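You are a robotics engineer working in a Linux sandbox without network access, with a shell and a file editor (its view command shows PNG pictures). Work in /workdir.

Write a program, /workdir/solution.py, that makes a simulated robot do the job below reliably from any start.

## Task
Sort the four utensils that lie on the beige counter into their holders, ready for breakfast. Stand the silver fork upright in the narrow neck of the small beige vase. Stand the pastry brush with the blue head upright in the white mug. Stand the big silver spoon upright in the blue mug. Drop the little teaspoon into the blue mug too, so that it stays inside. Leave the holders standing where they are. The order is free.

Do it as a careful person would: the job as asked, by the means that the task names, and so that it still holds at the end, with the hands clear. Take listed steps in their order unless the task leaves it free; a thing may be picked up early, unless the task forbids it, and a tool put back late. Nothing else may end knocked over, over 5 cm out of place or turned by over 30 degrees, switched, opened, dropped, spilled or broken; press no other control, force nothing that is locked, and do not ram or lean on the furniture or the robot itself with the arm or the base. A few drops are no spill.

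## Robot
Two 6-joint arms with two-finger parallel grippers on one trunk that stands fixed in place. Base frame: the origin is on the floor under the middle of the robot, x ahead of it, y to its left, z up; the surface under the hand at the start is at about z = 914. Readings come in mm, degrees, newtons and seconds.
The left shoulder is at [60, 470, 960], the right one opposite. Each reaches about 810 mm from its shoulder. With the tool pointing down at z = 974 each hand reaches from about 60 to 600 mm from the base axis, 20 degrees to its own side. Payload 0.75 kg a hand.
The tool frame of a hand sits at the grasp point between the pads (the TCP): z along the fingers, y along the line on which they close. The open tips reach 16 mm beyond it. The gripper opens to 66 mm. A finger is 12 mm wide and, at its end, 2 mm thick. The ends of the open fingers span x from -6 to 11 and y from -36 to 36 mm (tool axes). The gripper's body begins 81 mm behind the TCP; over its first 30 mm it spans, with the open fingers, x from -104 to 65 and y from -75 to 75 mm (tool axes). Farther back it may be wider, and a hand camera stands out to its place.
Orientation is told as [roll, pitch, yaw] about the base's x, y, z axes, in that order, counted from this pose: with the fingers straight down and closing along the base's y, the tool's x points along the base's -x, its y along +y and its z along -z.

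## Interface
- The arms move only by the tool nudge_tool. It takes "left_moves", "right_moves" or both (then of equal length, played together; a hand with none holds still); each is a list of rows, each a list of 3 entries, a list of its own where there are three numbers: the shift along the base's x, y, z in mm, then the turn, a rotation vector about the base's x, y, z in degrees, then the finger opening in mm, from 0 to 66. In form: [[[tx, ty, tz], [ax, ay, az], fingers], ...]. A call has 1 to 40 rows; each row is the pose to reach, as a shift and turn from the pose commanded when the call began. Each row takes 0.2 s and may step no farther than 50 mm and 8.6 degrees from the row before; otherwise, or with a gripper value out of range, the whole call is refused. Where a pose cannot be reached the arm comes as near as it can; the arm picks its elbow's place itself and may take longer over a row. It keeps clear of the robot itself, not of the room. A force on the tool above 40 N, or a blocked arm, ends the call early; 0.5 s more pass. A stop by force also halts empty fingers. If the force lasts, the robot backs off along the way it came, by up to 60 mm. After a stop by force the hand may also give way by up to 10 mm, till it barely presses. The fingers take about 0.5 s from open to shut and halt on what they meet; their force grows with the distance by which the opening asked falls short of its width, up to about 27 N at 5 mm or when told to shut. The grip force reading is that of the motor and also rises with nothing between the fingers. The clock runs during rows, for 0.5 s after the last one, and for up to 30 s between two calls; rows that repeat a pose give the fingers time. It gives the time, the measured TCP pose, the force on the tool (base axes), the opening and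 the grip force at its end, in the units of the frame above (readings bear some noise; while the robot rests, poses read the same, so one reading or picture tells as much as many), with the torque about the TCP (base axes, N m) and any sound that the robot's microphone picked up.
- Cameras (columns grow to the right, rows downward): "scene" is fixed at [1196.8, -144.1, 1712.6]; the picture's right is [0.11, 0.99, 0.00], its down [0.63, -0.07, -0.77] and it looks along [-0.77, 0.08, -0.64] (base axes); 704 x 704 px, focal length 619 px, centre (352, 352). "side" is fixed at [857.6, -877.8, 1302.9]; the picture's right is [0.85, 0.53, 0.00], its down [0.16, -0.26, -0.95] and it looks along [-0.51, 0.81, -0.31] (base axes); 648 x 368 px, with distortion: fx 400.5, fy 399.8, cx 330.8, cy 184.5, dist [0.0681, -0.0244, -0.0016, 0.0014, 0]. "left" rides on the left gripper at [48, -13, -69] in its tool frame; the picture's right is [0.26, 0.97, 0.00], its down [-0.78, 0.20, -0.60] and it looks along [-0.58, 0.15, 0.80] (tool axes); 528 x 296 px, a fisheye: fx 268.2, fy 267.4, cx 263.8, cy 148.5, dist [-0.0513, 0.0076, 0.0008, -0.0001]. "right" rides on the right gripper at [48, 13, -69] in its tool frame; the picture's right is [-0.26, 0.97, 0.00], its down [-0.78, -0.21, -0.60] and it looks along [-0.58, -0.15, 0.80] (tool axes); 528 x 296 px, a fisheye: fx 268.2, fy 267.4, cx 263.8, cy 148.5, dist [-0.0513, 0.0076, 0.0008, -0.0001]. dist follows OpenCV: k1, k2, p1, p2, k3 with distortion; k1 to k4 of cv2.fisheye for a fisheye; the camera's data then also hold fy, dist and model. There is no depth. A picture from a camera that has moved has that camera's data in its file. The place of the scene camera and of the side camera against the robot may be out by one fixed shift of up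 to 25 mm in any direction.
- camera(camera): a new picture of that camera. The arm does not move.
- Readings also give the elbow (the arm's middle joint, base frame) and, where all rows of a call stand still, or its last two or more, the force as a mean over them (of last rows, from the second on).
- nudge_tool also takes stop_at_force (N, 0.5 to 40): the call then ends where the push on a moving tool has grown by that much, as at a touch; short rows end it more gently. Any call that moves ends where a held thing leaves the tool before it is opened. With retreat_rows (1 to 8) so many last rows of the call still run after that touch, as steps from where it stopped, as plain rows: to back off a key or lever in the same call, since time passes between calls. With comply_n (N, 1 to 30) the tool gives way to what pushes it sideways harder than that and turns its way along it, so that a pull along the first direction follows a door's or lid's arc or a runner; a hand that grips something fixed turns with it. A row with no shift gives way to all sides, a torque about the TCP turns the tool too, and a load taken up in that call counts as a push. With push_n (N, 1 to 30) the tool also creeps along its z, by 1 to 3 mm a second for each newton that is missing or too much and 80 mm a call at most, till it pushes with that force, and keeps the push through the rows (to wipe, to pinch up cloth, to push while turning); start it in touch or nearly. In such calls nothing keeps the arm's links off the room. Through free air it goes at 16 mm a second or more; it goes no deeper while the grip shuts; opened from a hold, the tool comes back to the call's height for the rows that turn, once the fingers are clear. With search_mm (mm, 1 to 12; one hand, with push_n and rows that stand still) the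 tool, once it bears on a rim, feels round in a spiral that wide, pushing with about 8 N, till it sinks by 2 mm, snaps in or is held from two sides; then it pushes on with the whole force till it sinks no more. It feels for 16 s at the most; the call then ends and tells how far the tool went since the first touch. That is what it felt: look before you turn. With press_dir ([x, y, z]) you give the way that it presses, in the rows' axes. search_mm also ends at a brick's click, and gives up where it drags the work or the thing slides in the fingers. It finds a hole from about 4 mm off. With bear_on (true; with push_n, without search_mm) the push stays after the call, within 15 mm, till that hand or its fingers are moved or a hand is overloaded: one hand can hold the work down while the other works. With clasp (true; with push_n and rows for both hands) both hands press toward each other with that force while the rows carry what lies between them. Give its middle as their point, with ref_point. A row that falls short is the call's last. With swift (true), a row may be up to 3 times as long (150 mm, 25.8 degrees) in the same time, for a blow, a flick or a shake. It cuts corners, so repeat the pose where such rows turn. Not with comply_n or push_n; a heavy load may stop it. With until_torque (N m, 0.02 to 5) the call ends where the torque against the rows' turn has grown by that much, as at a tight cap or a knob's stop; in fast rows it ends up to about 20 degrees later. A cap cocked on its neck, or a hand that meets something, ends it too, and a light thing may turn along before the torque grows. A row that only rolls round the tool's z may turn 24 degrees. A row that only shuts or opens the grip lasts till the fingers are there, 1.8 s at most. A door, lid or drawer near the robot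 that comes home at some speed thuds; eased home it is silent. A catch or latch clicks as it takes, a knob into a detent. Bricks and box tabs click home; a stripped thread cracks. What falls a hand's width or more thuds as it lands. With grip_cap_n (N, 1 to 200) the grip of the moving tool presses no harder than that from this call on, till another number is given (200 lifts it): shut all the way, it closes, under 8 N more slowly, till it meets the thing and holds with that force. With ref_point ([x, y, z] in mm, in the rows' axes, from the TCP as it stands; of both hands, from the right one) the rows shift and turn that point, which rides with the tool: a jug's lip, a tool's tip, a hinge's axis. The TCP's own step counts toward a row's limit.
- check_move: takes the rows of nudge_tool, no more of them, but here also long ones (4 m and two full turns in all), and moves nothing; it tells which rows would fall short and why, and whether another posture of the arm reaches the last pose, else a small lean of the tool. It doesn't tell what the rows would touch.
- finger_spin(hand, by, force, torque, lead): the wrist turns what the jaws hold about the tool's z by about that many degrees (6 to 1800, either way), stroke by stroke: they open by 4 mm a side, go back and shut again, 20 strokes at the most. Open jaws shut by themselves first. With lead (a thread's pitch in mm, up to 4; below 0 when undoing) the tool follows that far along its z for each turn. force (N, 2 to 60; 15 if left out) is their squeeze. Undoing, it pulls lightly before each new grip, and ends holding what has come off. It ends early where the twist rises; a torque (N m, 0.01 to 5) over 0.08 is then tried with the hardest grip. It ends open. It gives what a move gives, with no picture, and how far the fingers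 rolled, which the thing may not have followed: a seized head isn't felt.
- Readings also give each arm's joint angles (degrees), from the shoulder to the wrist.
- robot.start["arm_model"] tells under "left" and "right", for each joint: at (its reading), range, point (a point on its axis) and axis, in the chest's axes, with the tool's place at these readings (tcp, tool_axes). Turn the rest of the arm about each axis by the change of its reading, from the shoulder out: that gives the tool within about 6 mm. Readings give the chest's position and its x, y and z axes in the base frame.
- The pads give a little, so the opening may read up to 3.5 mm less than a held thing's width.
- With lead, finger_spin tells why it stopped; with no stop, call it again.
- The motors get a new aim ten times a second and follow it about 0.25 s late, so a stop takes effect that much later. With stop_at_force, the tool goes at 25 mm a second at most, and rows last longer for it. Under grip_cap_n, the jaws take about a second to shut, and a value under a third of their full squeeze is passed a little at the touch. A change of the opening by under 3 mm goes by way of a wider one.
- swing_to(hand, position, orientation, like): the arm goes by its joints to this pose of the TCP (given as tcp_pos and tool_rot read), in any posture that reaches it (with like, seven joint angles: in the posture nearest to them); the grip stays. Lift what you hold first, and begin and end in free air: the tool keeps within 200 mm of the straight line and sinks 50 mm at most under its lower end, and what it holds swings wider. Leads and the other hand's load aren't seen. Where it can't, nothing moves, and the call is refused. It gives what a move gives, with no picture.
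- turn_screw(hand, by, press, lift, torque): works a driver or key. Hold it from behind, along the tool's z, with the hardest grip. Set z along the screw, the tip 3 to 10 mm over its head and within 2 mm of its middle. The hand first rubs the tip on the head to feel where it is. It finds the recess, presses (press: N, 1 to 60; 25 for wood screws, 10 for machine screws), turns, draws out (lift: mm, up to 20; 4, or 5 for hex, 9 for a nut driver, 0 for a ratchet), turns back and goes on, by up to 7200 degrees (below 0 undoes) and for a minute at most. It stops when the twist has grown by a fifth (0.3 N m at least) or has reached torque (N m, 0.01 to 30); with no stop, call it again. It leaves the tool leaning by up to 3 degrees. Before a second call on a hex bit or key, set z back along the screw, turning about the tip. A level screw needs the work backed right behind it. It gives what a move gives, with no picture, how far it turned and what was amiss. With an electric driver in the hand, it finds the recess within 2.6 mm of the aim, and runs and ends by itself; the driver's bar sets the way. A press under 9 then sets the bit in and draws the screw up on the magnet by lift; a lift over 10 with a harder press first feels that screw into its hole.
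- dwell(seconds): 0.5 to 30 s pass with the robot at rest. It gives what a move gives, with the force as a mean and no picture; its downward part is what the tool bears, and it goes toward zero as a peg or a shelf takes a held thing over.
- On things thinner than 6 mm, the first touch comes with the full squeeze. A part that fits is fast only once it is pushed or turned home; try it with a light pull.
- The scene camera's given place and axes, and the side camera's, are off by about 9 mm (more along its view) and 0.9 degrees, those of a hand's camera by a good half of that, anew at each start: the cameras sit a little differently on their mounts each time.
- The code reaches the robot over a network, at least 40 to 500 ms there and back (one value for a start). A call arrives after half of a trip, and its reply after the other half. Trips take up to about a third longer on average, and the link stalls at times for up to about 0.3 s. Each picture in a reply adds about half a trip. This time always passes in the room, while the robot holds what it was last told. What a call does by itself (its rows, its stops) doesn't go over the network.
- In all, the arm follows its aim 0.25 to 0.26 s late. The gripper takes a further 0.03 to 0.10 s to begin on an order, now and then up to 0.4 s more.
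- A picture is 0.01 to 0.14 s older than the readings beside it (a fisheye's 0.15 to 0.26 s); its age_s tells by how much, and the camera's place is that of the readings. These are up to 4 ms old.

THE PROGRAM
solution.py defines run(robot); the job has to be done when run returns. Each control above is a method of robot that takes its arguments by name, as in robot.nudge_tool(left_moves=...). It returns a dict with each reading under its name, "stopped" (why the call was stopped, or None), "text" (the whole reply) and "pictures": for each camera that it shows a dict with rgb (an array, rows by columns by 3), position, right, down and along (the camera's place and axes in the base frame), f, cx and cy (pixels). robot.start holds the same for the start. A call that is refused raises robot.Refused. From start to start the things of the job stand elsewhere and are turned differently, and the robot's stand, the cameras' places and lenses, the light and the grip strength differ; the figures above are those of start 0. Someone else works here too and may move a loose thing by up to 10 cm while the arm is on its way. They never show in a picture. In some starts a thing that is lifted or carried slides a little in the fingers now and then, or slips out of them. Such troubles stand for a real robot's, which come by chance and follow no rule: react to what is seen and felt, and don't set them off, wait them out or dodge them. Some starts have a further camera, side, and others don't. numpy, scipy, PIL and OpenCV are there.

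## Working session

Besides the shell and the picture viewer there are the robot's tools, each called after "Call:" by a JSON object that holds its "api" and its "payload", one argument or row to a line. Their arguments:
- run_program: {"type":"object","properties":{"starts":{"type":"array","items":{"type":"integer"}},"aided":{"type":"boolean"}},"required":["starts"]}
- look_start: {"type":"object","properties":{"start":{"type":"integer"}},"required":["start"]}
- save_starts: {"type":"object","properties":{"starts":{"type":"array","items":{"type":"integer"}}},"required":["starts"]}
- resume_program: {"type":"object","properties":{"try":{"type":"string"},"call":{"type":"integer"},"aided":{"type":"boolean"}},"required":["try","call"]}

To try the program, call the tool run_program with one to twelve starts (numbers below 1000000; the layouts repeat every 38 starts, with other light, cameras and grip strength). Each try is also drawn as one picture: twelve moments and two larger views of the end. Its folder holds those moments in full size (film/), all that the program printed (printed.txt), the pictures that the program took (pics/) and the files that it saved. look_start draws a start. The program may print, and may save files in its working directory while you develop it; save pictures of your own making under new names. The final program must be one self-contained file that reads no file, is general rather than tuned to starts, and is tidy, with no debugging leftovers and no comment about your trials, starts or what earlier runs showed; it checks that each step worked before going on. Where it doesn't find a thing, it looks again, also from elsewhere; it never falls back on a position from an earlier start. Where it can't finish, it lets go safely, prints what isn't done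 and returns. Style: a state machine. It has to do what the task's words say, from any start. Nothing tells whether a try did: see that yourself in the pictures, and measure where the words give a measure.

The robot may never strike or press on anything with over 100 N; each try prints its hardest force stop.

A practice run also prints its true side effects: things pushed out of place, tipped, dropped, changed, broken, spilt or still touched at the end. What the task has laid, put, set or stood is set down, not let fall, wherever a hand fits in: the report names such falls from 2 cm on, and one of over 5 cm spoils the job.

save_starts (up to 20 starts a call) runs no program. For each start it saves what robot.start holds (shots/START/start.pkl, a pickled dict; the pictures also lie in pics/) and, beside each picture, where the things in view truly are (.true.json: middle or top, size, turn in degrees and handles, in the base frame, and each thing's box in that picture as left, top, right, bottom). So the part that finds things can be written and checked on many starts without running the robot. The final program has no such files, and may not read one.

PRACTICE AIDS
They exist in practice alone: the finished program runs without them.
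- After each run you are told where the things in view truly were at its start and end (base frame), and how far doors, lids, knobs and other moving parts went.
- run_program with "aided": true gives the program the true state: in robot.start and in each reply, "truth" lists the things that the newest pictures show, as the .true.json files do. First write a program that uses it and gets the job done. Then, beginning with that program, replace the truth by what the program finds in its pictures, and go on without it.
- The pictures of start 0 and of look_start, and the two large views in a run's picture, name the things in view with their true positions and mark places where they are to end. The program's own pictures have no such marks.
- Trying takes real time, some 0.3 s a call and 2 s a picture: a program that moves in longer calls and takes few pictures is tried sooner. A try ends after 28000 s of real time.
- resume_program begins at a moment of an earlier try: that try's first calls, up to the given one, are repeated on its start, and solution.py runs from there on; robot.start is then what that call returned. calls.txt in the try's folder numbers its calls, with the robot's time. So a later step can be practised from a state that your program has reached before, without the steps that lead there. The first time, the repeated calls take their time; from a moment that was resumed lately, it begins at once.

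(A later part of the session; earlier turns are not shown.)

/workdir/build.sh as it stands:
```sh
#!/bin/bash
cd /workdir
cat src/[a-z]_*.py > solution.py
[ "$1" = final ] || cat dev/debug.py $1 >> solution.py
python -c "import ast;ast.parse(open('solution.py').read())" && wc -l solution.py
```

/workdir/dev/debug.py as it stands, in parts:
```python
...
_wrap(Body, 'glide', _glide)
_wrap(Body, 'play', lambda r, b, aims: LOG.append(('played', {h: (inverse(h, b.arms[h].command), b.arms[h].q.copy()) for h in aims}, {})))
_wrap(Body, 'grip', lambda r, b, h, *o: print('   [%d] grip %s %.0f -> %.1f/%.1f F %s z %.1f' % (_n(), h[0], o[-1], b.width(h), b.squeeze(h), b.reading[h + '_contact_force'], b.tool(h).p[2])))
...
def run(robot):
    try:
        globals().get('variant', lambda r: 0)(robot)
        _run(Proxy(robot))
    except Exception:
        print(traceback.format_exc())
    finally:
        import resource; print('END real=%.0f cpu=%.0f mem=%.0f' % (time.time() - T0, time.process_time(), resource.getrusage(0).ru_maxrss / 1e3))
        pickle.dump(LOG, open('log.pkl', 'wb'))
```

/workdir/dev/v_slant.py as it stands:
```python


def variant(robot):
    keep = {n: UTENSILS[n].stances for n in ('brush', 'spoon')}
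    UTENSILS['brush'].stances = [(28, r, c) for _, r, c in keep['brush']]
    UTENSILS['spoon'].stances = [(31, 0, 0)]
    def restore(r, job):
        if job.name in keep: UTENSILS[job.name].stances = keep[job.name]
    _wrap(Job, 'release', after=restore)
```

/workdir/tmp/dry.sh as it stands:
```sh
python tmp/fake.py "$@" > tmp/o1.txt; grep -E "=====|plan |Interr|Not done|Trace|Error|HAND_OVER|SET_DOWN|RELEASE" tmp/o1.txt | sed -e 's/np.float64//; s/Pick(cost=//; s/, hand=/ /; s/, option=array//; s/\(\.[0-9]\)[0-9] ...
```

Call:
{"api": "run_program", "payload": {
  "starts": [266,269,272,275,278,281,284,287],
  "aided": true
}}

```text
start 266: the program ran to its end; ended at 143 s after 51 calls; force stops 0; side effects: fork is still touched; picture: runs/021_start266/film.png
truly, at the start (base frame, mm): spoon middle [590.0, 141.0, 923.0], turned 172.0 degrees; mug middle [430.0, 31.0, 961.0], turned 27.0 degrees; fork middle [513.0, -432.0, 925.0], turned 77.0 degrees; small vase middle [688.0, -122.0, 959.0], turned -78.0 degrees; pastry brush middle [571.0, -205.0, 920.0], turned -179.0 degrees; mug middle [552.0, -118.0, 961.0], turned 3.0 degrees; teaspoon middle [459.0, 263.0, 921.0], turned 40.0 degrees
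truly, at the end (base frame, mm): spoon middle [590.0, 141.0, 923.0], turned 172.0 degrees; mug middle [430.0, 31.0, 961.0], turned 27.0 degrees; fork middle [681.0, -135.0, 1016.0], turned -123.0 degrees; small vase middle [688.0, -122.0, 959.0], turned -78.0 degrees; pastry brush middle [571.0, -205.0, 920.0], turned -179.0 degrees; mug middle [552.0, -118.0, 961.0], turned 3.0 degrees; teaspoon middle [459.0, 263.0, 921.0], turned 40.0 degrees; dial middle [828.0, 50.0, 962.0], turned to 0.0 degrees (shut 0.0, open 355.0); kitchen timer middle [828.0, 50.0, 931.0], turned -90.0 degrees
truly, parts that move: dial turns from 0 (shut) to 355 (open) degrees: 0 at the start, 0 to 0 on the way, 0 at the end
Traceback (most recent call last):
  File "solution.py", line 2069, in run
    _run(Proxy(robot))
    ~~~~^^^^^^^^^^^^^^
  File "solution.py", line 1980, in run
    Job(robot).run()
    ~~~~~~~~~~~~~~^^
  File "solution.py", line 1474, in run
    state = state()
  File "solution.py", line 2013, in g
    r = f(*a, **k)
  File "solution.py", line 2013, in g
    r = f(*a, **k)
  File "solution.py", line 1880, in release
    body.relax(hand)
    ~~~~~~~~~~^^^^^^
  File "solution.py", line 1434, in relax
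    self.play({hand: arm.rows([arm.q], 12.0)}, np.inf)
    ~~~~~~~~~^^^^^^^^^^^^^^^^^^^^^^^^^^^^^^^^^^^^^^^^^
  File "solution.py", line 2014, in g
    if after: after(r, *a, **k)
              ~~~~~^^^^^^^^^^^^
TypeError: <lambda>() takes 3 positional arguments but 4 were given

END real=355 cpu=50 mem=302

start 269: the program ran to its end; ended at 159 s after 57 calls; force stops 0; side effects: fork is still touched; picture: runs/021_start269/film.png
truly, at the start (base frame, mm): spoon middle [583.0, 214.0, 923.0], turned 101.0 degrees; mug middle [407.0, 141.0, 961.0], turned 122.0 degrees; fork middle [430.0, -285.0, 925.0], turned -179.0 degrees; small vase middle [580.0, 58.0, 959.0], turned -95.0 degrees; pastry brush middle [513.0, -177.0, 920.0], turned -156.0 degrees; mug middle [438.0, -20.0, 961.0], turned -18.0 degrees; teaspoon middle [337.0, 328.0, 921.0], turned -28.0 degrees
truly, at the end (base frame, mm): spoon middle [583.0, 214.0, 923.0], turned 101.0 degrees; mug middle [407.0, 141.0, 961.0], turned 122.0 degrees; fork middle [577.0, 43.0, 1017.0], turned -147.0 degrees; small vase middle [580.0, 58.0, 959.0], turned -95.0 degrees; pastry brush middle [513.0, -177.0, 920.0], turned -156.0 degrees; mug middle [438.0, -20.0, 961.0], turned -18.0 degrees; teaspoon middle [337.0, 328.0, 921.0], turned -28.0 degrees; dial middle [730.0, 177.0, 962.0], turned to 0.0 degrees (shut 0.0, open 355.0); kitchen timer middle [730.0, 177.0, 931.0], turned -90.0 degrees
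truly, parts that move: dial turns from 0 (shut) to 355 (open) degrees: 0 at the start, 0 to 0 on the way, 0 at the end
Traceback (most recent call last):
  File "solution.py", line 2069, in run
    _run(Proxy(robot))
    ~~~~^^^^^^^^^^^^^^
  File "solution.py", line 1980, in run
    Job(robot).run()
    ~~~~~~~~~~~~~~^^
  File "solution.py", line 1474, in run
    state = state()
  File "solution.py", line 2013, in g
    r = f(*a, **k)
  File "solution.py", line 2013, in g
    r = f(*a, **k)
  File "solution.py", line 1880, in release
    body.relax(hand)
    ~~~~~~~~~~^^^^^^
  File "solution.py", line 1434, in relax
    self.play({hand: arm.rows([arm.q], 12.0)}, np.inf)
    ~~~~~~~~~^^^^^^^^^^^^^^^^^^^^^^^^^^^^^^^^^^^^^^^^^
  File "solution.py", line 2014, in g
    if after: after(r, *a, **k)
              ~~~~~^^^^^^^^^^^^
TypeError: <lambda>() takes 3 positional arguments but 4 were given

END real=366 cpu=48 mem=305

start 272: the program ran to its end; ended at 138 s after 51 calls; force stops 0; side effects: fork is still touched; picture: runs/021_start272/film.png
truly, at the start (base frame, mm): spoon middle [450.0, 183.0, 923.0], turned 0.0 degrees; mug middle [425.0, 104.0, 961.0], turned -173.0 degrees; fork middle [368.0, -300.0, 925.0], turned 87.0 degrees; small vase middle [536.0, -53.0, 959.0], turned -50.0 degrees; pastry brush middle [458.0, -292.0, 920.0], turned 80.0 degrees; mug middle [364.0, -25.0, 961.0], turned -147.0 degrees; teaspoon middle [406.0, 293.0, 921.0], turned 53.0 degrees
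truly, at the end (base frame, mm): spoon middle [450.0, 183.0, 923.0], turned 0.0 degrees; mug middle [425.0, 104.0, 961.0], turned -173.0 degrees; fork middle [536.0, -66.0, 1016.0], turned -92.0 degrees; small vase middle [536.0, -53.0, 959.0], turned -50.0 degrees; pastry brush middle [458.0, -292.0, 920.0], turned 80.0 degrees; mug middle [364.0, -25.0, 961.0], turned -147.0 degrees; teaspoon middle [406.0, 293.0, 921.0], turned 53.0 degrees; dial middle [730.0, 113.0, 962.0], turned to 0.0 degrees (shut 0.0, open 355.0); kitchen timer middle [730.0, 113.0, 931.0], turned -90.0 degrees
truly, parts that move: dial turns from 0 (shut) to 355 (open) degrees: 0 at the start, 0 to 0 on the way, 0 at the end; utensil drawer slides from 0 (shut) to 380 (open) mm: 0 at the start, 0 to 0 on the way, 0 at the end
Traceback (most recent call last):
  File "solution.py", line 2069, in run
    _run(Proxy(robot))
    ~~~~^^^^^^^^^^^^^^
  File "solution.py", line 1980, in run
    Job(robot).run()
    ~~~~~~~~~~~~~~^^
  File "solution.py", line 1474, in run
    state = state()
  File "solution.py", line 2013, in g
    r = f(*a, **k)
  File "solution.py", line 2013, in g
    r = f(*a, **k)
  File "solution.py", line 1880, in release
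    body.relax(hand)
    ~~~~~~~~~~^^^^^^
  File "solution.py", line 1434, in relax
    self.play({hand: arm.rows([arm.q], 12.0)}, np.inf)
    ~~~~~~~~~^^^^^^^^^^^^^^^^^^^^^^^^^^^^^^^^^^^^^^^^^
  File "solution.py", line 2014, in g
    if after: after(r, *a, **k)
              ~~~~~^^^^^^^^^^^^
TypeError: <lambda>() takes 3 positional arguments but 4 were given

END real=352 cpu=49 mem=293

start 275: the program ran to its end; ended at 130 s after 46 calls; force stops 0; side effects: fork is still touched; picture: runs/021_start275/film.png
truly, at the start (base frame, mm): spoon middle [604.0, 272.0, 923.0], turned 6.0 degrees; mug middle [515.0, 147.0, 961.0], turned 172.0 degrees; fork middle [557.0, -291.0, 925.0], turned 61.0 degrees; small vase middle [674.0, 134.0, 959.0], turned -59.0 degrees; pastry brush middle [457.0, -51.0, 920.0], turned 174.0 degrees; mug middle [541.0, 40.0, 961.0], turned 180.0 degrees; teaspoon middle [606.0, 470.0, 921.0], turned 28.0 degrees; towel drawer middle [436.0, -443.0, 751.0], slid to 0.0 (shut 0.0, open 380.0)
truly, at the end (base frame, mm): spoon middle [604.0, 272.0, 923.0], turned 6.0 degrees; mug middle [515.0, 147.0, 961.0], turned 172.0 degrees; fork middle [426.0, -30.0, 1123.0], turned 115.0 degrees; small vase middle [674.0, 134.0, 959.0], turned -59.0 degrees; pastry brush middle [457.0, -51.0, 920.0], turned 174.0 degrees; mug middle [541.0, 40.0, 961.0], turned 180.0 degrees; teaspoon middle [606.0, 470.0, 921.0], turned 28.0 degrees
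truly, parts that move: towel drawer slides from 0 (shut) to 380 (open) mm: 0 at the start, 0 to 0 on the way, 0 at the end; dial turns from 0 (shut) to 355 (open) degrees: 0 at the start, 0 to 0 on the way, 0 at the end
Traceback (most recent call last):
  File "solution.py", line 2069, in run
    _run(Proxy(robot))
    ~~~~^^^^^^^^^^^^^^
  File "solution.py", line 1980, in run
    Job(robot).run()
    ~~~~~~~~~~~~~~^^
  File "solution.py", line 1474, in run
    state = state()
  File "solution.py", line 2013, in g
    r = f(*a, **k)
  File "solution.py", line 1781, in hand_over
    body.relax(taker)
    ~~~~~~~~~~^^^^^^^
  File "solution.py", line 1434, in relax
    self.play({hand: arm.rows([arm.q], 12.0)}, np.inf)
    ~~~~~~~~~^^^^^^^^^^^^^^^^^^^^^^^^^^^^^^^^^^^^^^^^^
  File "solution.py", line 2014, in g
    if after: after(r, *a, **k)
              ~~~~~^^^^^^^^^^^^
TypeError: <lambda>() takes 3 positional arguments but 4 were given

END real=361 cpu=54 mem=389

start 278: the program ran to its end; ended at 153 s after 53 calls; force stops 0; side effects: fork is still touched; picture: runs/021_start278/film.png
truly, at the start (base frame, mm): spoon middle [501.0, 164.0, 923.0], turned 0.0 degrees; mug middle [363.0, 74.0, 961.0], turned -170.0 degrees; fork middle [488.0, -375.0, 925.0], turned -85.0 degrees; small vase middle [520.0, 15.0, 959.0], turned 109.0 degrees; pastry brush middle [393.0, -201.0, 920.0], turned 25.0 degrees; mug middle [394.0, -45.0, 961.0], turned -163.0 degrees; teaspoon middle [482.0, 300.0, 921.0], turned -144.0 degrees
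truly, at the end (base frame, mm): spoon middle [501.0, 164.0, 923.0], turned 0.0 degrees; mug middle [363.0, 74.0, 961.0], turned -170.0 degrees; fork middle [519.0, 1.0, 1016.0], turned -144.0 degrees; small vase middle [520.0, 15.0, 959.0], turned 109.0 degrees; pastry brush middle [393.0, -201.0, 920.0], turned 25.0 degrees; mug middle [394.0, -45.0, 961.0], turned -163.0 degrees; teaspoon middle [482.0, 300.0, 921.0], turned -144.0 degrees; dial middle [707.0, 100.0, 962.0], turned to 0.0 degrees (shut 0.0, open 355.0); kitchen timer middle [707.0, 100.0, 931.0], turned -90.0 degrees; utensil drawer middle [536.0, -38.0, 751.0], slid to 0.0 (shut 0.0, open 380.0)
truly, parts that move: dial turns from 0 (shut) to 355 (open) degrees: 0 at the start, 0 to 0 on the way, 0 at the end; utensil drawer slides from 0 (shut) to 380 (open) mm: 0 at the start, 0 to 0 on the way, 0 at the end
Traceback (most recent call last):
  File "solution.py", line 2069, in run
    _run(Proxy(robot))
    ~~~~^^^^^^^^^^^^^^
  File "solution.py", line 1980, in run
    Job(robot).run()
    ~~~~~~~~~~~~~~^^
  File "solution.py", line 1474, in run
    state = state()
  File "solution.py", line 2013, in g
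    r = f(*a, **k)
  File "solution.py", line 2013, in g
    r = f(*a, **k)
  File "solution.py", line 1880, in release
    body.relax(hand)
    ~~~~~~~~~~^^^^^^
  File "solution.py", line 1434, in relax
    self.play({hand: arm.rows([arm.q], 12.0)}, np.inf)
    ~~~~~~~~~^^^^^^^^^^^^^^^^^^^^^^^^^^^^^^^^^^^^^^^^^
  File "solution.py", line 2014, in g
    if after: after(r, *a, **k)
              ~~~~~^^^^^^^^^^^^
TypeError: <lambda>() takes 3 positional arguments but 4 were given

END real=396 cpu=55 mem=301

start 281: the program ran to its end; ended at 142 s after 57 calls; force stops 0; side effects: fork is still touched; picture: runs/021_start281/film.png
truly, at the start (base frame, mm): spoon middle [543.0, 187.0, 923.0], turned 162.0 degrees; mug middle [366.0, 130.0, 961.0], turned 69.0 degrees; fork middle [576.0, -278.0, 925.0], turned -107.0 degrees; small vase middle [555.0, 27.0, 959.0], turned -37.0 degrees; pastry brush middle [413.0, -224.0, 920.0], turned 14.0 degrees; mug middle [410.0, -87.0, 961.0], turned 172.0 degrees; teaspoon middle [463.0, 351.0, 921.0], turned -55.0 degrees
truly, at the end (base frame, mm): spoon middle [543.0, 187.0, 923.0], turned 162.0 degrees; mug middle [366.0, 130.0, 961.0], turned 69.0 degrees; fork middle [539.0, 26.0, 1018.0], turned -162.0 degrees; small vase middle [555.0, 27.0, 959.0], turned -37.0 degrees; pastry brush middle [413.0, -224.0, 920.0], turned 14.0 degrees; mug middle [410.0, -87.0, 961.0], turned 172.0 degrees; teaspoon middle [463.0, 351.0, 921.0], turned -55.0 degrees; dial middle [730.0, 56.0, 962.0], turned to 0.0 degrees (shut 0.0, open 355.0); kitchen timer middle [730.0, 56.0, 931.0], turned -90.0 degrees
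truly, parts that move: dial turns from 0 (shut) to 355 (open) degrees: 0 at the start, 0 to 0 on the way, 0 at the end; utensil drawer slides from 0 (shut) to 380 (open) mm: 0 at the start, 0 to 0 on the way, 0 at the end
Traceback (most recent call last):
  File "solution.py", line 2069, in run
    _run(Proxy(robot))
    ~~~~^^^^^^^^^^^^^^
  File "solution.py", line 1980, in run
    Job(robot).run()
    ~~~~~~~~~~~~~~^^
  File "solution.py", line 1474, in run
    state = state()
  File "solution.py", line 2013, in g
    r = f(*a, **k)
  File "solution.py", line 2013, in g
    r = f(*a, **k)
  File "solution.py", line 1880, in release
    body.relax(hand)
    ~~~~~~~~~~^^^^^^
  File "solution.py", line 1434, in relax
    self.play({hand: arm.rows([arm.q], 12.0)}, np.inf)
    ~~~~~~~~~^^^^^^^^^^^^^^^^^^^^^^^^^^^^^^^^^^^^^^^^^
  File "solution.py", line 2014, in g
    if after: after(r, *a, **k)
              ~~~~~^^^^^^^^^^^^
TypeError: <lambda>() takes 3 positional arguments but 4 were given

END real=359 cpu=49 mem=304

start 284: the program ran to its end; ended at 140 s after 52 calls; force stops 0; side effects: fork is still touched; picture: runs/021_start284/film.png
truly, at the start (base frame, mm): spoon middle [414.0, 192.0, 923.0], turned -175.0 degrees; mug middle [520.0, 101.0, 961.0], turned -13.0 degrees; fork middle [509.0, -311.0, 925.0], turned 130.0 degrees; small vase middle [604.0, -13.0, 959.0], turned -7.0 degrees; pastry brush middle [624.0, -151.0, 920.0], turned -162.0 degrees; mug middle [388.0, -119.0, 961.0], turned -124.0 degrees; teaspoon middle [551.0, 335.0, 921.0], turned 133.0 degrees
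truly, at the end (base frame, mm): spoon middle [414.0, 192.0, 923.0], turned -175.0 degrees; mug middle [520.0, 101.0, 961.0], turned -13.0 degrees; fork middle [597.0, -26.0, 1018.0], turned -91.0 degrees; small vase middle [604.0, -13.0, 959.0], turned -7.0 degrees; pastry brush middle [624.0, -151.0, 920.0], turned -162.0 degrees; mug middle [388.0, -119.0, 961.0], turned -124.0 degrees; teaspoon middle [551.0, 335.0, 921.0], turned 133.0 degrees; dial middle [780.0, 124.0, 962.0], turned to 0.0 degrees (shut 0.0, open 355.0); kitchen timer middle [780.0, 124.0, 931.0], turned -90.0 degrees
truly, parts that move: dial turns from 0 (shut) to 355 (open) degrees: 0 at the start, 0 to 0 on the way, 0 at the end
Traceback (most recent call last):
  File "solution.py", line 2069, in run
    _run(Proxy(robot))
    ~~~~^^^^^^^^^^^^^^
  File "solution.py", line 1980, in run
    Job(robot).run()
    ~~~~~~~~~~~~~~^^
  File "solution.py", line 1474, in run
    state = state()
  File "solution.py", line 2013, in g
    r = f(*a, **k)
  File "solution.py", line 2013, in g
    r = f(*a, **k)
  File "solution.py", line 1880, in release
    body.relax(hand)
    ~~~~~~~~~~^^^^^^
  File "solution.py", line 1434, in relax
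    self.play({hand: arm.rows([arm.q], 12.0)}, np.inf)
    ~~~~~~~~~^^^^^^^^^^^^^^^^^^^^^^^^^^^^^^^^^^^^^^^^^
  File "solution.py", line 2014, in g
    if after: after(r, *a, **k)
              ~~~~~^^^^^^^^^^^^
TypeError: <lambda>() takes 3 positional arguments but 4 were given

END real=367 cpu=53 mem=296

start 287: the program ran to its end; ended at 137 s after 53 calls; force stops 0; side effects: fork is still touched; picture: runs/021_start287/film.png
truly, at the start (base frame, mm): spoon middle [447.0, 184.0, 923.0], turned -2.0 degrees; mug middle [426.0, 67.0, 961.0], turned -172.0 degrees; fork middle [341.0, -300.0, 925.0], turned -130.0 degrees; small vase middle [652.0, -94.0, 959.0], turned 93.0 degrees; pastry brush middle [450.0, -171.0, 920.0], turned 0.0 degrees; mug middle [485.0, -69.0, 961.0], turned 122.0 degrees; teaspoon middle [452.0, 276.0, 921.0], turned -29.0 degrees
truly, at the end (base frame, mm): spoon middle [447.0, 184.0, 923.0], turned -2.0 degrees; mug middle [426.0, 67.0, 961.0], turned -172.0 degrees; fork middle [646.0, -107.0, 1016.0], turned -152.0 degrees; small vase middle [652.0, -94.0, 959.0], turned 93.0 degrees; pastry brush middle [450.0, -171.0, 920.0], turned 0.0 degrees; mug middle [485.0, -69.0, 961.0], turned 122.0 degrees; teaspoon middle [452.0, 276.0, 921.0], turned -29.0 degrees; dial middle [730.0, 99.0, 962.0], turned to 0.0 degrees (shut 0.0, open 355.0); kitchen timer middle [730.0, 99.0, 931.0], turned -90.0 degrees; utensil drawer middle [486.0, -188.0, 751.0], slid to 0.0 (shut 0.0, open 380.0)
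truly, parts that move: dial turns from 0 (shut) to 355 (open) degrees: 0 at the start, 0 to 0 on the way, 0 at the end; cutlery drawer slides from 0 (shut) to 380 (open) mm: 0 at the start, 0 to 0 on the way, 0 at the end; utensil drawer slides from 0 (shut) to 380 (open) mm: 0 at the start, 0 to 0 on the way, 0 at the end
Traceback (most recent call last):
  File "solution.py", line 2069, in run
    _run(Proxy(robot))
    ~~~~^^^^^^^^^^^^^^
  File "solution.py", line 1980, in run
    Job(robot).run()
    ~~~~~~~~~~~~~~^^
  File "solution.py", line 1474, in run
    state = state()
  File "solution.py", line 2013, in g
    r = f(*a, **k)
  File "solution.py", line 2013, in g
    r = f(*a, **k)
  File "solution.py", line 1880, in release
    body.relax(hand)
    ~~~~~~~~~~^^^^^^
  File "solution.py", line 1434, in relax
    self.play({hand: arm.rows([arm.q], 12.0)}, np.inf)
    ~~~~~~~~~^^^^^^^^^^^^^^^^^^^^^^^^^^^^^^^^^^^^^^^^^
  File "solution.py", line 2014, in g
    if after: after(r, *a, **k)
              ~~~~~^^^^^^^^^^^^
TypeError: <lambda>() takes 3 positional arguments but 4 were given

END real=379 cpu=54 mem=288
```

```bash
cd /workdir && sed -i "s/lambda r, b, aims: LOG/lambda r, b, aims, *m: LOG/" dev/debug.py && sed -i '/^def run(robot):/,$s/print(traceback.format_exc())/print("Traceback " + traceback.format_exc()[-500:])/' dev/debug.py && ./build.sh dev/v_slant.py && cat tmp/fake.py | head -80; time tmp/dry.sh 0 3
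```

```text
2083 solution.py
# dry run without physics: kinematic robot, true geometry in place of sight
import sys; sys.path.insert(0,'/workdir/tmp')
DRY=1
exec(open('/workdir/solution.py').read())
from lib import true_table, shot_truth
import lib
class Fake:
    class Refused(Exception): pass
    def __init__(s,i):
        s.start=pickle.load(open(f'/workdir/shots/{i}/start.pkl','rb')); s.cmd={h:read_pose(s.start,h) for h in HANDS}; s.w={h:66 for h in HANDS}; s.t=0; s.T=true_table(shot_truth(i)); s.q={}
    def nudge_tool(s,**k):
        for h in HANDS:
            if h+'_moves' in k:
                R=k[h+'_moves']; assert 0<len(R)<=40; P=[s.cmd[h]]+[s.cmd[h].adjusted(np.r_[r[0],r[1]]) for r in R]
                for a,b in zip(P,P[1:]): assert norm(a.p-b.p)<=50 and norm(turn_vector(a.R@b.R.T))<=8.6,(norm(a.p-b.p),norm(turn_vector(a.R@b.R.T)))
                s.cmd[h]=P[-1]; s.w[h]=max(R[-1][2],5)
        s.t+=.5+.2*len(R); r={'time':s.t,'stopped':None}
        for h in HANDS:
            qc=inverse(h,s.cmd[h]); fr=abs(lag(h,qc,np.ones(6))-lag(h,qc,0.)); mid=qc+lag(h,qc,0.); s.q[h]=np.clip(s.q.get(h,mid),mid-fr,mid+fr); P=forward(h,s.q[h]); r[h+'_tcp_pos']=P.p; r[h+'_tool_rot']=Rotation.from_matrix(P.R@TOOL_DOWN).as_euler('xyz',degrees=True); r[h+'_grip_width']=s.w[h]; r[h+'_contact_force']=0; r[h+'_grip_force']=20
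        return r
def dry(i):
    F=Fake(i); G=globals()
    Body.look=lambda s,*c:[View('scene',F.start['pictures']['scene']) for _ in c]; Body.learn=lambda s,v:None; Calibration.set_reference=lambda s,v:None
    def fm(job,v): job.table.holders=F.T.holders; job.table.handles=F.T.handles; job.table.lying={n:Pose(p.p,p.R) for n,p in F.T.lying.items()}
    Job.find_missing=fm; Job.track_holders=lambda j,v:(set(j.table.holders),set())
    G['find_lying']=lambda names,*a:{n:Sighting(Pose(F.T.lying[n].p,F.T.lying[n].R),.7,2) for n in names}
    G['fit_lying']=lambda n,*a:Sighting(Pose(F.T.lying[n].p,F.T.lying[n].R),.7,2)
    G['fit_held']=lambda n,v,t,h,p,s:Sighting(h,.7,2)
    last={}
    rel=Job.release
    def release(j): last[j.name]=j.body.tool(j.hand)@j.held; return rel(j)
    Job.release=release
    G['fit_standing']=lambda n,*a:Sighting(last[n],.7,2,a[-1][:3])
    try: _run(Proxy(F))
    finally: Job.release=rel
for i in sys.argv[1:]: print('=====',i); dry(int(i))bash: tmp/dry.sh: Permission denied

real	0m0.001s
user	0m0.001s
sys	0m0.000s
```

```bash
cd /workdir && sed -i 's/    try: _run(Proxy(F))/    G.get("variant", lambda r: 0)(F)\n    try: _run(Proxy(F))/' tmp/fake.py && time (for i in 0 3; do bash tmp/dry.sh $i; grep -c RETAKE tmp/o1.txt; done)
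```

```text
 0  fork 0.4 R[106 10 0 0] > [240 7 0 0]  brush 2.6 R[124 40 -7 180] > [250 28 0 0] > [240 7 0 0]  spoon 5.0 L[ 80 -20 0 0] HAND > [80 31 0 0] > [90 14 0 0]  teaspoon 2.8 L[103 20 -7 0] > [210 15 0 0]
2

 3  fork 0.4 R[106 10 0 0] > [250 7 0 0]  brush 0.1 R[124 10 0 180] > [100 28 180 0] > [110 7 180 0]  spoon 8.5 L[ 72 -40 13 0] HAND SET_DOWN spoon L [ 0 31 0 0]  spoon 0.0 L[130 20 0 0]  spoon 8.7 L[ 72 -40 -13 0] HAND SET_DOWN spoon L [ 0 31 0 0]  spoon 0.1 L[130 30 0 0]  spoon 9.6 L[ 72 -40 13 0] HAND SET_DOWN spoon L [ 0 31 
1
real	1m9.600s
user	1m3.521s
sys	0m5.940s
```

```bash
cd /workdir && sed -i "s/\[(31, 0, 0)\]/[(26, 0, 0)]; MOST_LEAN['spoon'] = 22.0/" dev/v_slant.py && ./build.sh dev/v_slant.py && (for i in 0 3 6 9; do bash tmp/dry.sh $i | tail -1; echo; done; ) 
```

```text
2083 solution.py
 0  fork 0.4 R[106 10 0 0] > [240 7 0 0]  brush 2.6 R[124 40 -7 180] > [250 28 0 0] > [240 7 0 0]  spoon 4.9 L[ 80 -20 0 0] HAND > [80 26 0 0] > [90 14 0 0]  teaspoon 2.8 L[103 20 -7 0] > [210 15 0 0]

 3  fork 0.4 R[106 10 0 0] > [250 7 0 0]  brush 0.1 R[124 10 0 180] > [100 28 180 0] > [110 7 180 0]  spoon 8.5 L[ 72 -40 13 0] HAND SET_DOWN spoon L [ 0 26 0 0]  spoon 0.0 L[130 10 0 0]  spoon 8.7 L[ 72 -40 -13 0] HAND SET_DOWN spoon L [ 0 26 0 0]  spoon 0.1 L[130 30 0 0]  spoon 9.5 L[ 72 -40 13 0] HAND SET_DOWN spoon L [ 0 26 

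 6  fork 0.4 R[106 -10 0 0] > [270 7 0 0]  brush 0.0 R[124 20 0 180] > [ 90 28 180 0] > [120 7 180 0]  spoon 0.6 L[130 40 0 180] > [90 26 0 0] > [90 14 0 0]  teaspoon 3.0 L[103 20 0 180] > [240 13 270 1]

 9  fork 5.7 R[ 56 -20 0 180] HAND > [310 7 0 0]  brush 0.1 R[124 20 0 0] > [260 28 0 0] > [250 7 0 0]  spoon 0.4 L[130 10 7 0] > [100 26 0 0] > [100 14 0 0]  teaspoon 2.8 L[103 20 -7 0] > [220 15 0 0]
```

Call:
{"api": "run_program", "payload": {
  "starts": [266,269,272,275,278,281,284,287],
  "aided": true
}}

```text
start 266: the program ran to its end; ended at 723 s after 299 calls; force stops 0; side effects: none; picture: runs/022_start266/film.png
truly, at the start (base frame, mm): spoon middle [590.0, 141.0, 923.0], turned 172.0 degrees; mug middle [430.0, 31.0, 961.0], turned 27.0 degrees; fork middle [513.0, -432.0, 925.0], turned 77.0 degrees; small vase middle [688.0, -122.0, 959.0], turned -78.0 degrees; pastry brush middle [571.0, -205.0, 920.0], turned -179.0 degrees; mug middle [552.0, -118.0, 961.0], turned 3.0 degrees; teaspoon middle [459.0, 263.0, 921.0], turned 40.0 degrees
truly, at the end (base frame, mm): spoon middle [414.0, 53.0, 1014.0], turned -94.0 degrees; mug middle [430.0, 31.0, 961.0], turned 27.0 degrees; fork middle [678.0, -139.0, 1008.0], turned -118.0 degrees; small vase middle [688.0, -122.0, 959.0], turned -78.0 degrees; pastry brush middle [506.0, -137.0, 1023.0], turned -153.0 degrees; mug middle [552.0, -120.0, 961.0], turned 2.0 degrees; teaspoon middle [431.0, 4.0, 988.0], turned 138.0 degrees; cutlery drawer middle [486.0, 422.0, 751.0], slid to 0.0 (shut 0.0, open 380.0)
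truly, parts that move: dial turns from 0 (shut) to 355 (open) degrees: 0 at the start, 0 to 0 on the way, 0 at the end; utensil drawer slides from 0 (shut) to 380 (open) mm: 0 at the start, 0 to 0 on the way, 0 at the end; cutlery drawer slides from 0 (shut) to 380 (open) mm: 0 at the start, 0 to 0 on the way, 0 at the end
END real=1579 cpu=170 mem=398

start 269: the program ran to its end; ended at 798 s after 317 calls; force stops 0; side effects: none; picture: runs/022_start269/film.png
truly, at the start (base frame, mm): spoon middle [583.0, 214.0, 923.0], turned 101.0 degrees; mug middle [407.0, 141.0, 961.0], turned 122.0 degrees; fork middle [430.0, -285.0, 925.0], turned -179.0 degrees; small vase middle [580.0, 58.0, 959.0], turned -95.0 degrees; pastry brush middle [513.0, -177.0, 920.0], turned -156.0 degrees; mug middle [438.0, -20.0, 961.0], turned -18.0 degrees; teaspoon middle [337.0, 328.0, 921.0], turned -28.0 degrees
truly, at the end (base frame, mm): spoon middle [387.0, 120.0, 1013.0], turned 5.0 degrees; mug middle [407.0, 141.0, 961.0], turned 122.0 degrees; fork middle [571.0, 41.0, 1008.0], turned -120.0 degrees; small vase middle [580.0, 58.0, 959.0], turned -95.0 degrees; pastry brush middle [438.0, -42.0, 1023.0], turned -58.0 degrees; mug middle [438.0, -20.0, 961.0], turned -18.0 degrees; teaspoon middle [445.0, 123.0, 989.0], turned -173.0 degrees; cutlery drawer middle [486.0, 472.0, 751.0], slid to 0.0 (shut 0.0, open 380.0)
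truly, parts that move: dial turns from 0 (shut) to 355 (open) degrees: 0 at the start, 0 to 0 on the way, 0 at the end; utensil drawer slides from 0 (shut) to 380 (open) mm: 0 at the start, 0 to 0 on the way, 0 at the end; cutlery drawer slides from 0 (shut) to 380 (open) mm: 0 at the start, 0 to 0 on the way, 0 at the end
Interrupted in grasp: stopped in row 1 (right hand): the held thing left the tool; the commanded pose is now the measured one
Interrupted in retake: a short move would swing the arm
END real=1680 cpu=178 mem=390

start 272: the program ran to its end; ended at 630 s after 265 calls; force stops 0; side effects: none; picture: runs/022_start272/film.png
truly, at the start (base frame, mm): spoon middle [450.0, 183.0, 923.0], turned 0.0 degrees; mug middle [425.0, 104.0, 961.0], turned -173.0 degrees; fork middle [368.0, -300.0, 925.0], turned 87.0 degrees; small vase middle [536.0, -53.0, 959.0], turned -50.0 degrees; pastry brush middle [458.0, -292.0, 920.0], turned 80.0 degrees; mug middle [364.0, -25.0, 961.0], turned -147.0 degrees; teaspoon middle [406.0, 293.0, 921.0], turned 53.0 degrees
truly, at the end (base frame, mm): spoon middle [444.0, 136.0, 1014.0], turned -75.0 degrees; mug middle [425.0, 104.0, 961.0], turned -173.0 degrees; fork middle [537.0, -72.0, 1008.0], turned -87.0 degrees; small vase middle [536.0, -53.0, 959.0], turned -50.0 degrees; pastry brush middle [376.0, 16.0, 1023.0], turned 93.0 degrees; mug middle [365.0, -26.0, 961.0], turned -147.0 degrees; teaspoon middle [462.0, 91.0, 986.0], turned 169.0 degrees
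truly, parts that move: dial turns from 0 (shut) to 355 (open) degrees: 0 at the start, 0 to 0 on the way, 0 at the end; utensil drawer slides from 0 (shut) to 380 (open) mm: 0 at the start, 0 to 0 on the way, 0 at the end; cutlery drawer slides from 0 (shut) to 380 (open) mm: 0 at the start, 0 to 0 on the way, 0 at the end
END real=1330 cpu=152 mem=393

start 275: the program ran to its end; ended at 667 s after 295 calls; force stops 0; side effects: none; picture: runs/022_start275/film.png
truly, at the start (base frame, mm): spoon middle [604.0, 272.0, 923.0], turned 6.0 degrees; mug middle [515.0, 147.0, 961.0], turned 172.0 degrees; fork middle [557.0, -291.0, 925.0], turned 61.0 degrees; small vase middle [674.0, 134.0, 959.0], turned -59.0 degrees; pastry brush middle [457.0, -51.0, 920.0], turned 174.0 degrees; mug middle [541.0, 40.0, 961.0], turned 180.0 degrees; teaspoon middle [606.0, 470.0, 921.0], turned 28.0 degrees; towel drawer middle [436.0, -443.0, 751.0], slid to 0.0 (shut 0.0, open 380.0)
truly, at the end (base frame, mm): spoon middle [538.0, 174.0, 1013.0], turned -91.0 degrees; mug middle [515.0, 147.0, 961.0], turned 172.0 degrees; fork middle [667.0, 149.0, 1010.0], turned 114.0 degrees; small vase middle [674.0, 134.0, 959.0], turned -58.0 degrees; pastry brush middle [547.0, 9.0, 1023.0], turned -114.0 degrees; mug middle [541.0, 40.0, 961.0], turned 180.0 degrees; teaspoon middle [511.0, 127.0, 988.0], turned 48.0 degrees
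truly, parts that move: towel drawer slides from 0 (shut) to 380 (open) mm: 0 at the start, 0 to 0 on the way, 0 at the end; dial turns from 0 (shut) to 355 (open) degrees: 0 at the start, 0 to 0 on the way, 0 at the end
END real=1469 cpu=148 mem=392

start 278: the program ran to its end; ended at 677 s after 273 calls; force stops 0; side effects: none; picture: runs/022_start278/film.png
truly, at the start (base frame, mm): spoon middle [501.0, 164.0, 923.0], turned 0.0 degrees; mug middle [363.0, 74.0, 961.0], turned -170.0 degrees; fork middle [488.0, -375.0, 925.0], turned -85.0 degrees; small vase middle [520.0, 15.0, 959.0], turned 109.0 degrees; pastry brush middle [393.0, -201.0, 920.0], turned 25.0 degrees; mug middle [394.0, -45.0, 961.0], turned -163.0 degrees; teaspoon middle [482.0, 300.0, 921.0], turned -144.0 degrees
truly, at the end (base frame, mm): spoon middle [385.0, 107.0, 1013.0], turned -99.0 degrees; mug middle [363.0, 74.0, 961.0], turned -170.0 degrees; fork middle [510.0, 4.0, 1010.0], turned -145.0 degrees; small vase middle [520.0, 15.0, 959.0], turned 109.0 degrees; pastry brush middle [413.0, -8.0, 1024.0], turned 100.0 degrees; mug middle [394.0, -45.0, 961.0], turned -163.0 degrees; teaspoon middle [357.0, 64.0, 988.0], turned 34.0 degrees
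truly, parts that move: dial turns from 0 (shut) to 355 (open) degrees: 0 at the start, 0 to 0 on the way, 0 at the end; utensil drawer slides from 0 (shut) to 380 (open) mm: 0 at the start, 0 to 0 on the way, 0 at the end; cutlery drawer slides from 0 (shut) to 380 (open) mm: 0 at the start, 0 to 0 on the way, 0 at the end
END real=1462 cpu=156 mem=391

start 281: the program ran to its end; ended at 718 s after 338 calls; force stops 0; side effects: none; picture: runs/022_start281/film.png
truly, at the start (base frame, mm): spoon middle [543.0, 187.0, 923.0], turned 162.0 degrees; mug middle [366.0, 130.0, 961.0], turned 69.0 degrees; fork middle [576.0, -278.0, 925.0], turned -107.0 degrees; small vase middle [555.0, 27.0, 959.0], turned -37.0 degrees; pastry brush middle [413.0, -224.0, 920.0], turned 14.0 degrees; mug middle [410.0, -87.0, 961.0], turned 172.0 degrees; teaspoon middle [463.0, 351.0, 921.0], turned -55.0 degrees
truly, at the end (base frame, mm): spoon middle [352.0, 134.0, 1003.0], turned -95.0 degrees; mug middle [362.0, 126.0, 961.0], turned 72.0 degrees; fork middle [570.0, 33.0, 1010.0], turned 19.0 degrees; small vase middle [555.0, 27.0, 959.0], turned -37.0 degrees; pastry brush middle [474.0, -127.0, 1020.0], turned -88.0 degrees; mug middle [438.0, -100.0, 961.0], turned 178.0 degrees; teaspoon middle [360.0, 82.0, 989.0], turned 60.0 degrees
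truly, parts that move: dial turns from 0 (shut) to 355 (open) degrees: 0 at the start, 0 to 0 on the way, 0 at the end; utensil drawer slides from 0 (shut) to 380 (open) mm: 0 at the start, 0 to 0 on the way, 0 at the end; cutlery drawer slides from 0 (shut) to 380 (open) mm: 0 at the start, 0 to 0 on the way, 0 at the end
Interrupted in grasp: stopped in row 1 (right hand): the held thing left the tool; the commanded pose is now the measured one
END real=1501 cpu=174 mem=394

start 284: the program ran to its end; ended at 710 s after 314 calls; force stops 0; side effects: none; picture: runs/022_start284/film.png
truly, at the start (base frame, mm): spoon middle [414.0, 192.0, 923.0], turned -175.0 degrees; mug middle [520.0, 101.0, 961.0], turned -13.0 degrees; fork middle [509.0, -311.0, 925.0], turned 130.0 degrees; small vase middle [604.0, -13.0, 959.0], turned -7.0 degrees; pastry brush middle [624.0, -151.0, 920.0], turned -162.0 degrees; mug middle [388.0, -119.0, 961.0], turned -124.0 degrees; teaspoon middle [551.0, 335.0, 921.0], turned 133.0 degrees
truly, at the end (base frame, mm): spoon middle [509.0, 134.0, 1013.0], turned -101.0 degrees; mug middle [520.0, 101.0, 961.0], turned -13.0 degrees; fork middle [592.0, -28.0, 1008.0], turned -122.0 degrees; small vase middle [604.0, -13.0, 959.0], turned -7.0 degrees; pastry brush middle [407.0, -136.0, 1022.0], turned -78.0 degrees; mug middle [388.0, -119.0, 961.0], turned -123.0 degrees; teaspoon middle [479.0, 89.0, 989.0], turned 33.0 degrees
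truly, parts that move: dial turns from 0 (shut) to 355 (open) degrees: 0 at the start, 0 to 0 on the way, 0 at the end; utensil drawer slides from 0 (shut) to 380 (open) mm: 0 at the start, 0 to 0 on the way, 0 at the end; towel drawer slides from 0 (shut) to 380 (open) mm: 0 at the start, 0 to 0 on the way, 0 at the end; cutlery drawer slides from 0 (shut) to 380 (open) mm: 0 at the start, 0 to 0 on the way, 0 at the end
Interrupted in aim: a pose is out of reach
Interrupted in aim: a pose is out of reach
END real=1489 cpu=175 mem=399

start 287: the program ran to its end; ended at 637 s after 285 calls; force stops 0; side effects: none; picture: runs/022_start287/film.png
truly, at the start (base frame, mm): spoon middle [447.0, 184.0, 923.0], turned -2.0 degrees; mug middle [426.0, 67.0, 961.0], turned -172.0 degrees; fork middle [341.0, -300.0, 925.0], turned -130.0 degrees; small vase middle [652.0, -94.0, 959.0], turned 93.0 degrees; pastry brush middle [450.0, -171.0, 920.0], turned 0.0 degrees; mug middle [485.0, -69.0, 961.0], turned 122.0 degrees; teaspoon middle [452.0, 276.0, 921.0], turned -29.0 degrees
truly, at the end (base frame, mm): spoon middle [451.0, 41.0, 1013.0], turned 92.0 degrees; mug middle [425.0, 68.0, 961.0], turned -173.0 degrees; fork middle [645.0, -112.0, 1008.0], turned -114.0 degrees; small vase middle [652.0, -94.0, 959.0], turned 93.0 degrees; pastry brush middle [524.0, -96.0, 1023.0], turned -21.0 degrees; mug middle [485.0, -69.0, 961.0], turned 122.0 degrees; teaspoon middle [437.0, 98.0, 988.0], turned -67.0 degrees
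truly, parts that move: dial turns from 0 (shut) to 355 (open) degrees: 0 at the start, 0 to 0 on the way, 0 at the end; cutlery drawer slides from 0 (shut) to 380 (open) mm: 0 at the start, 0 to 0 on the way, 0 at the end; utensil drawer slides from 0 (shut) to 380 (open) mm: 0 at the start, 0 to 0 on the way, 0 at the end
END real=1349 cpu=155 mem=401
```

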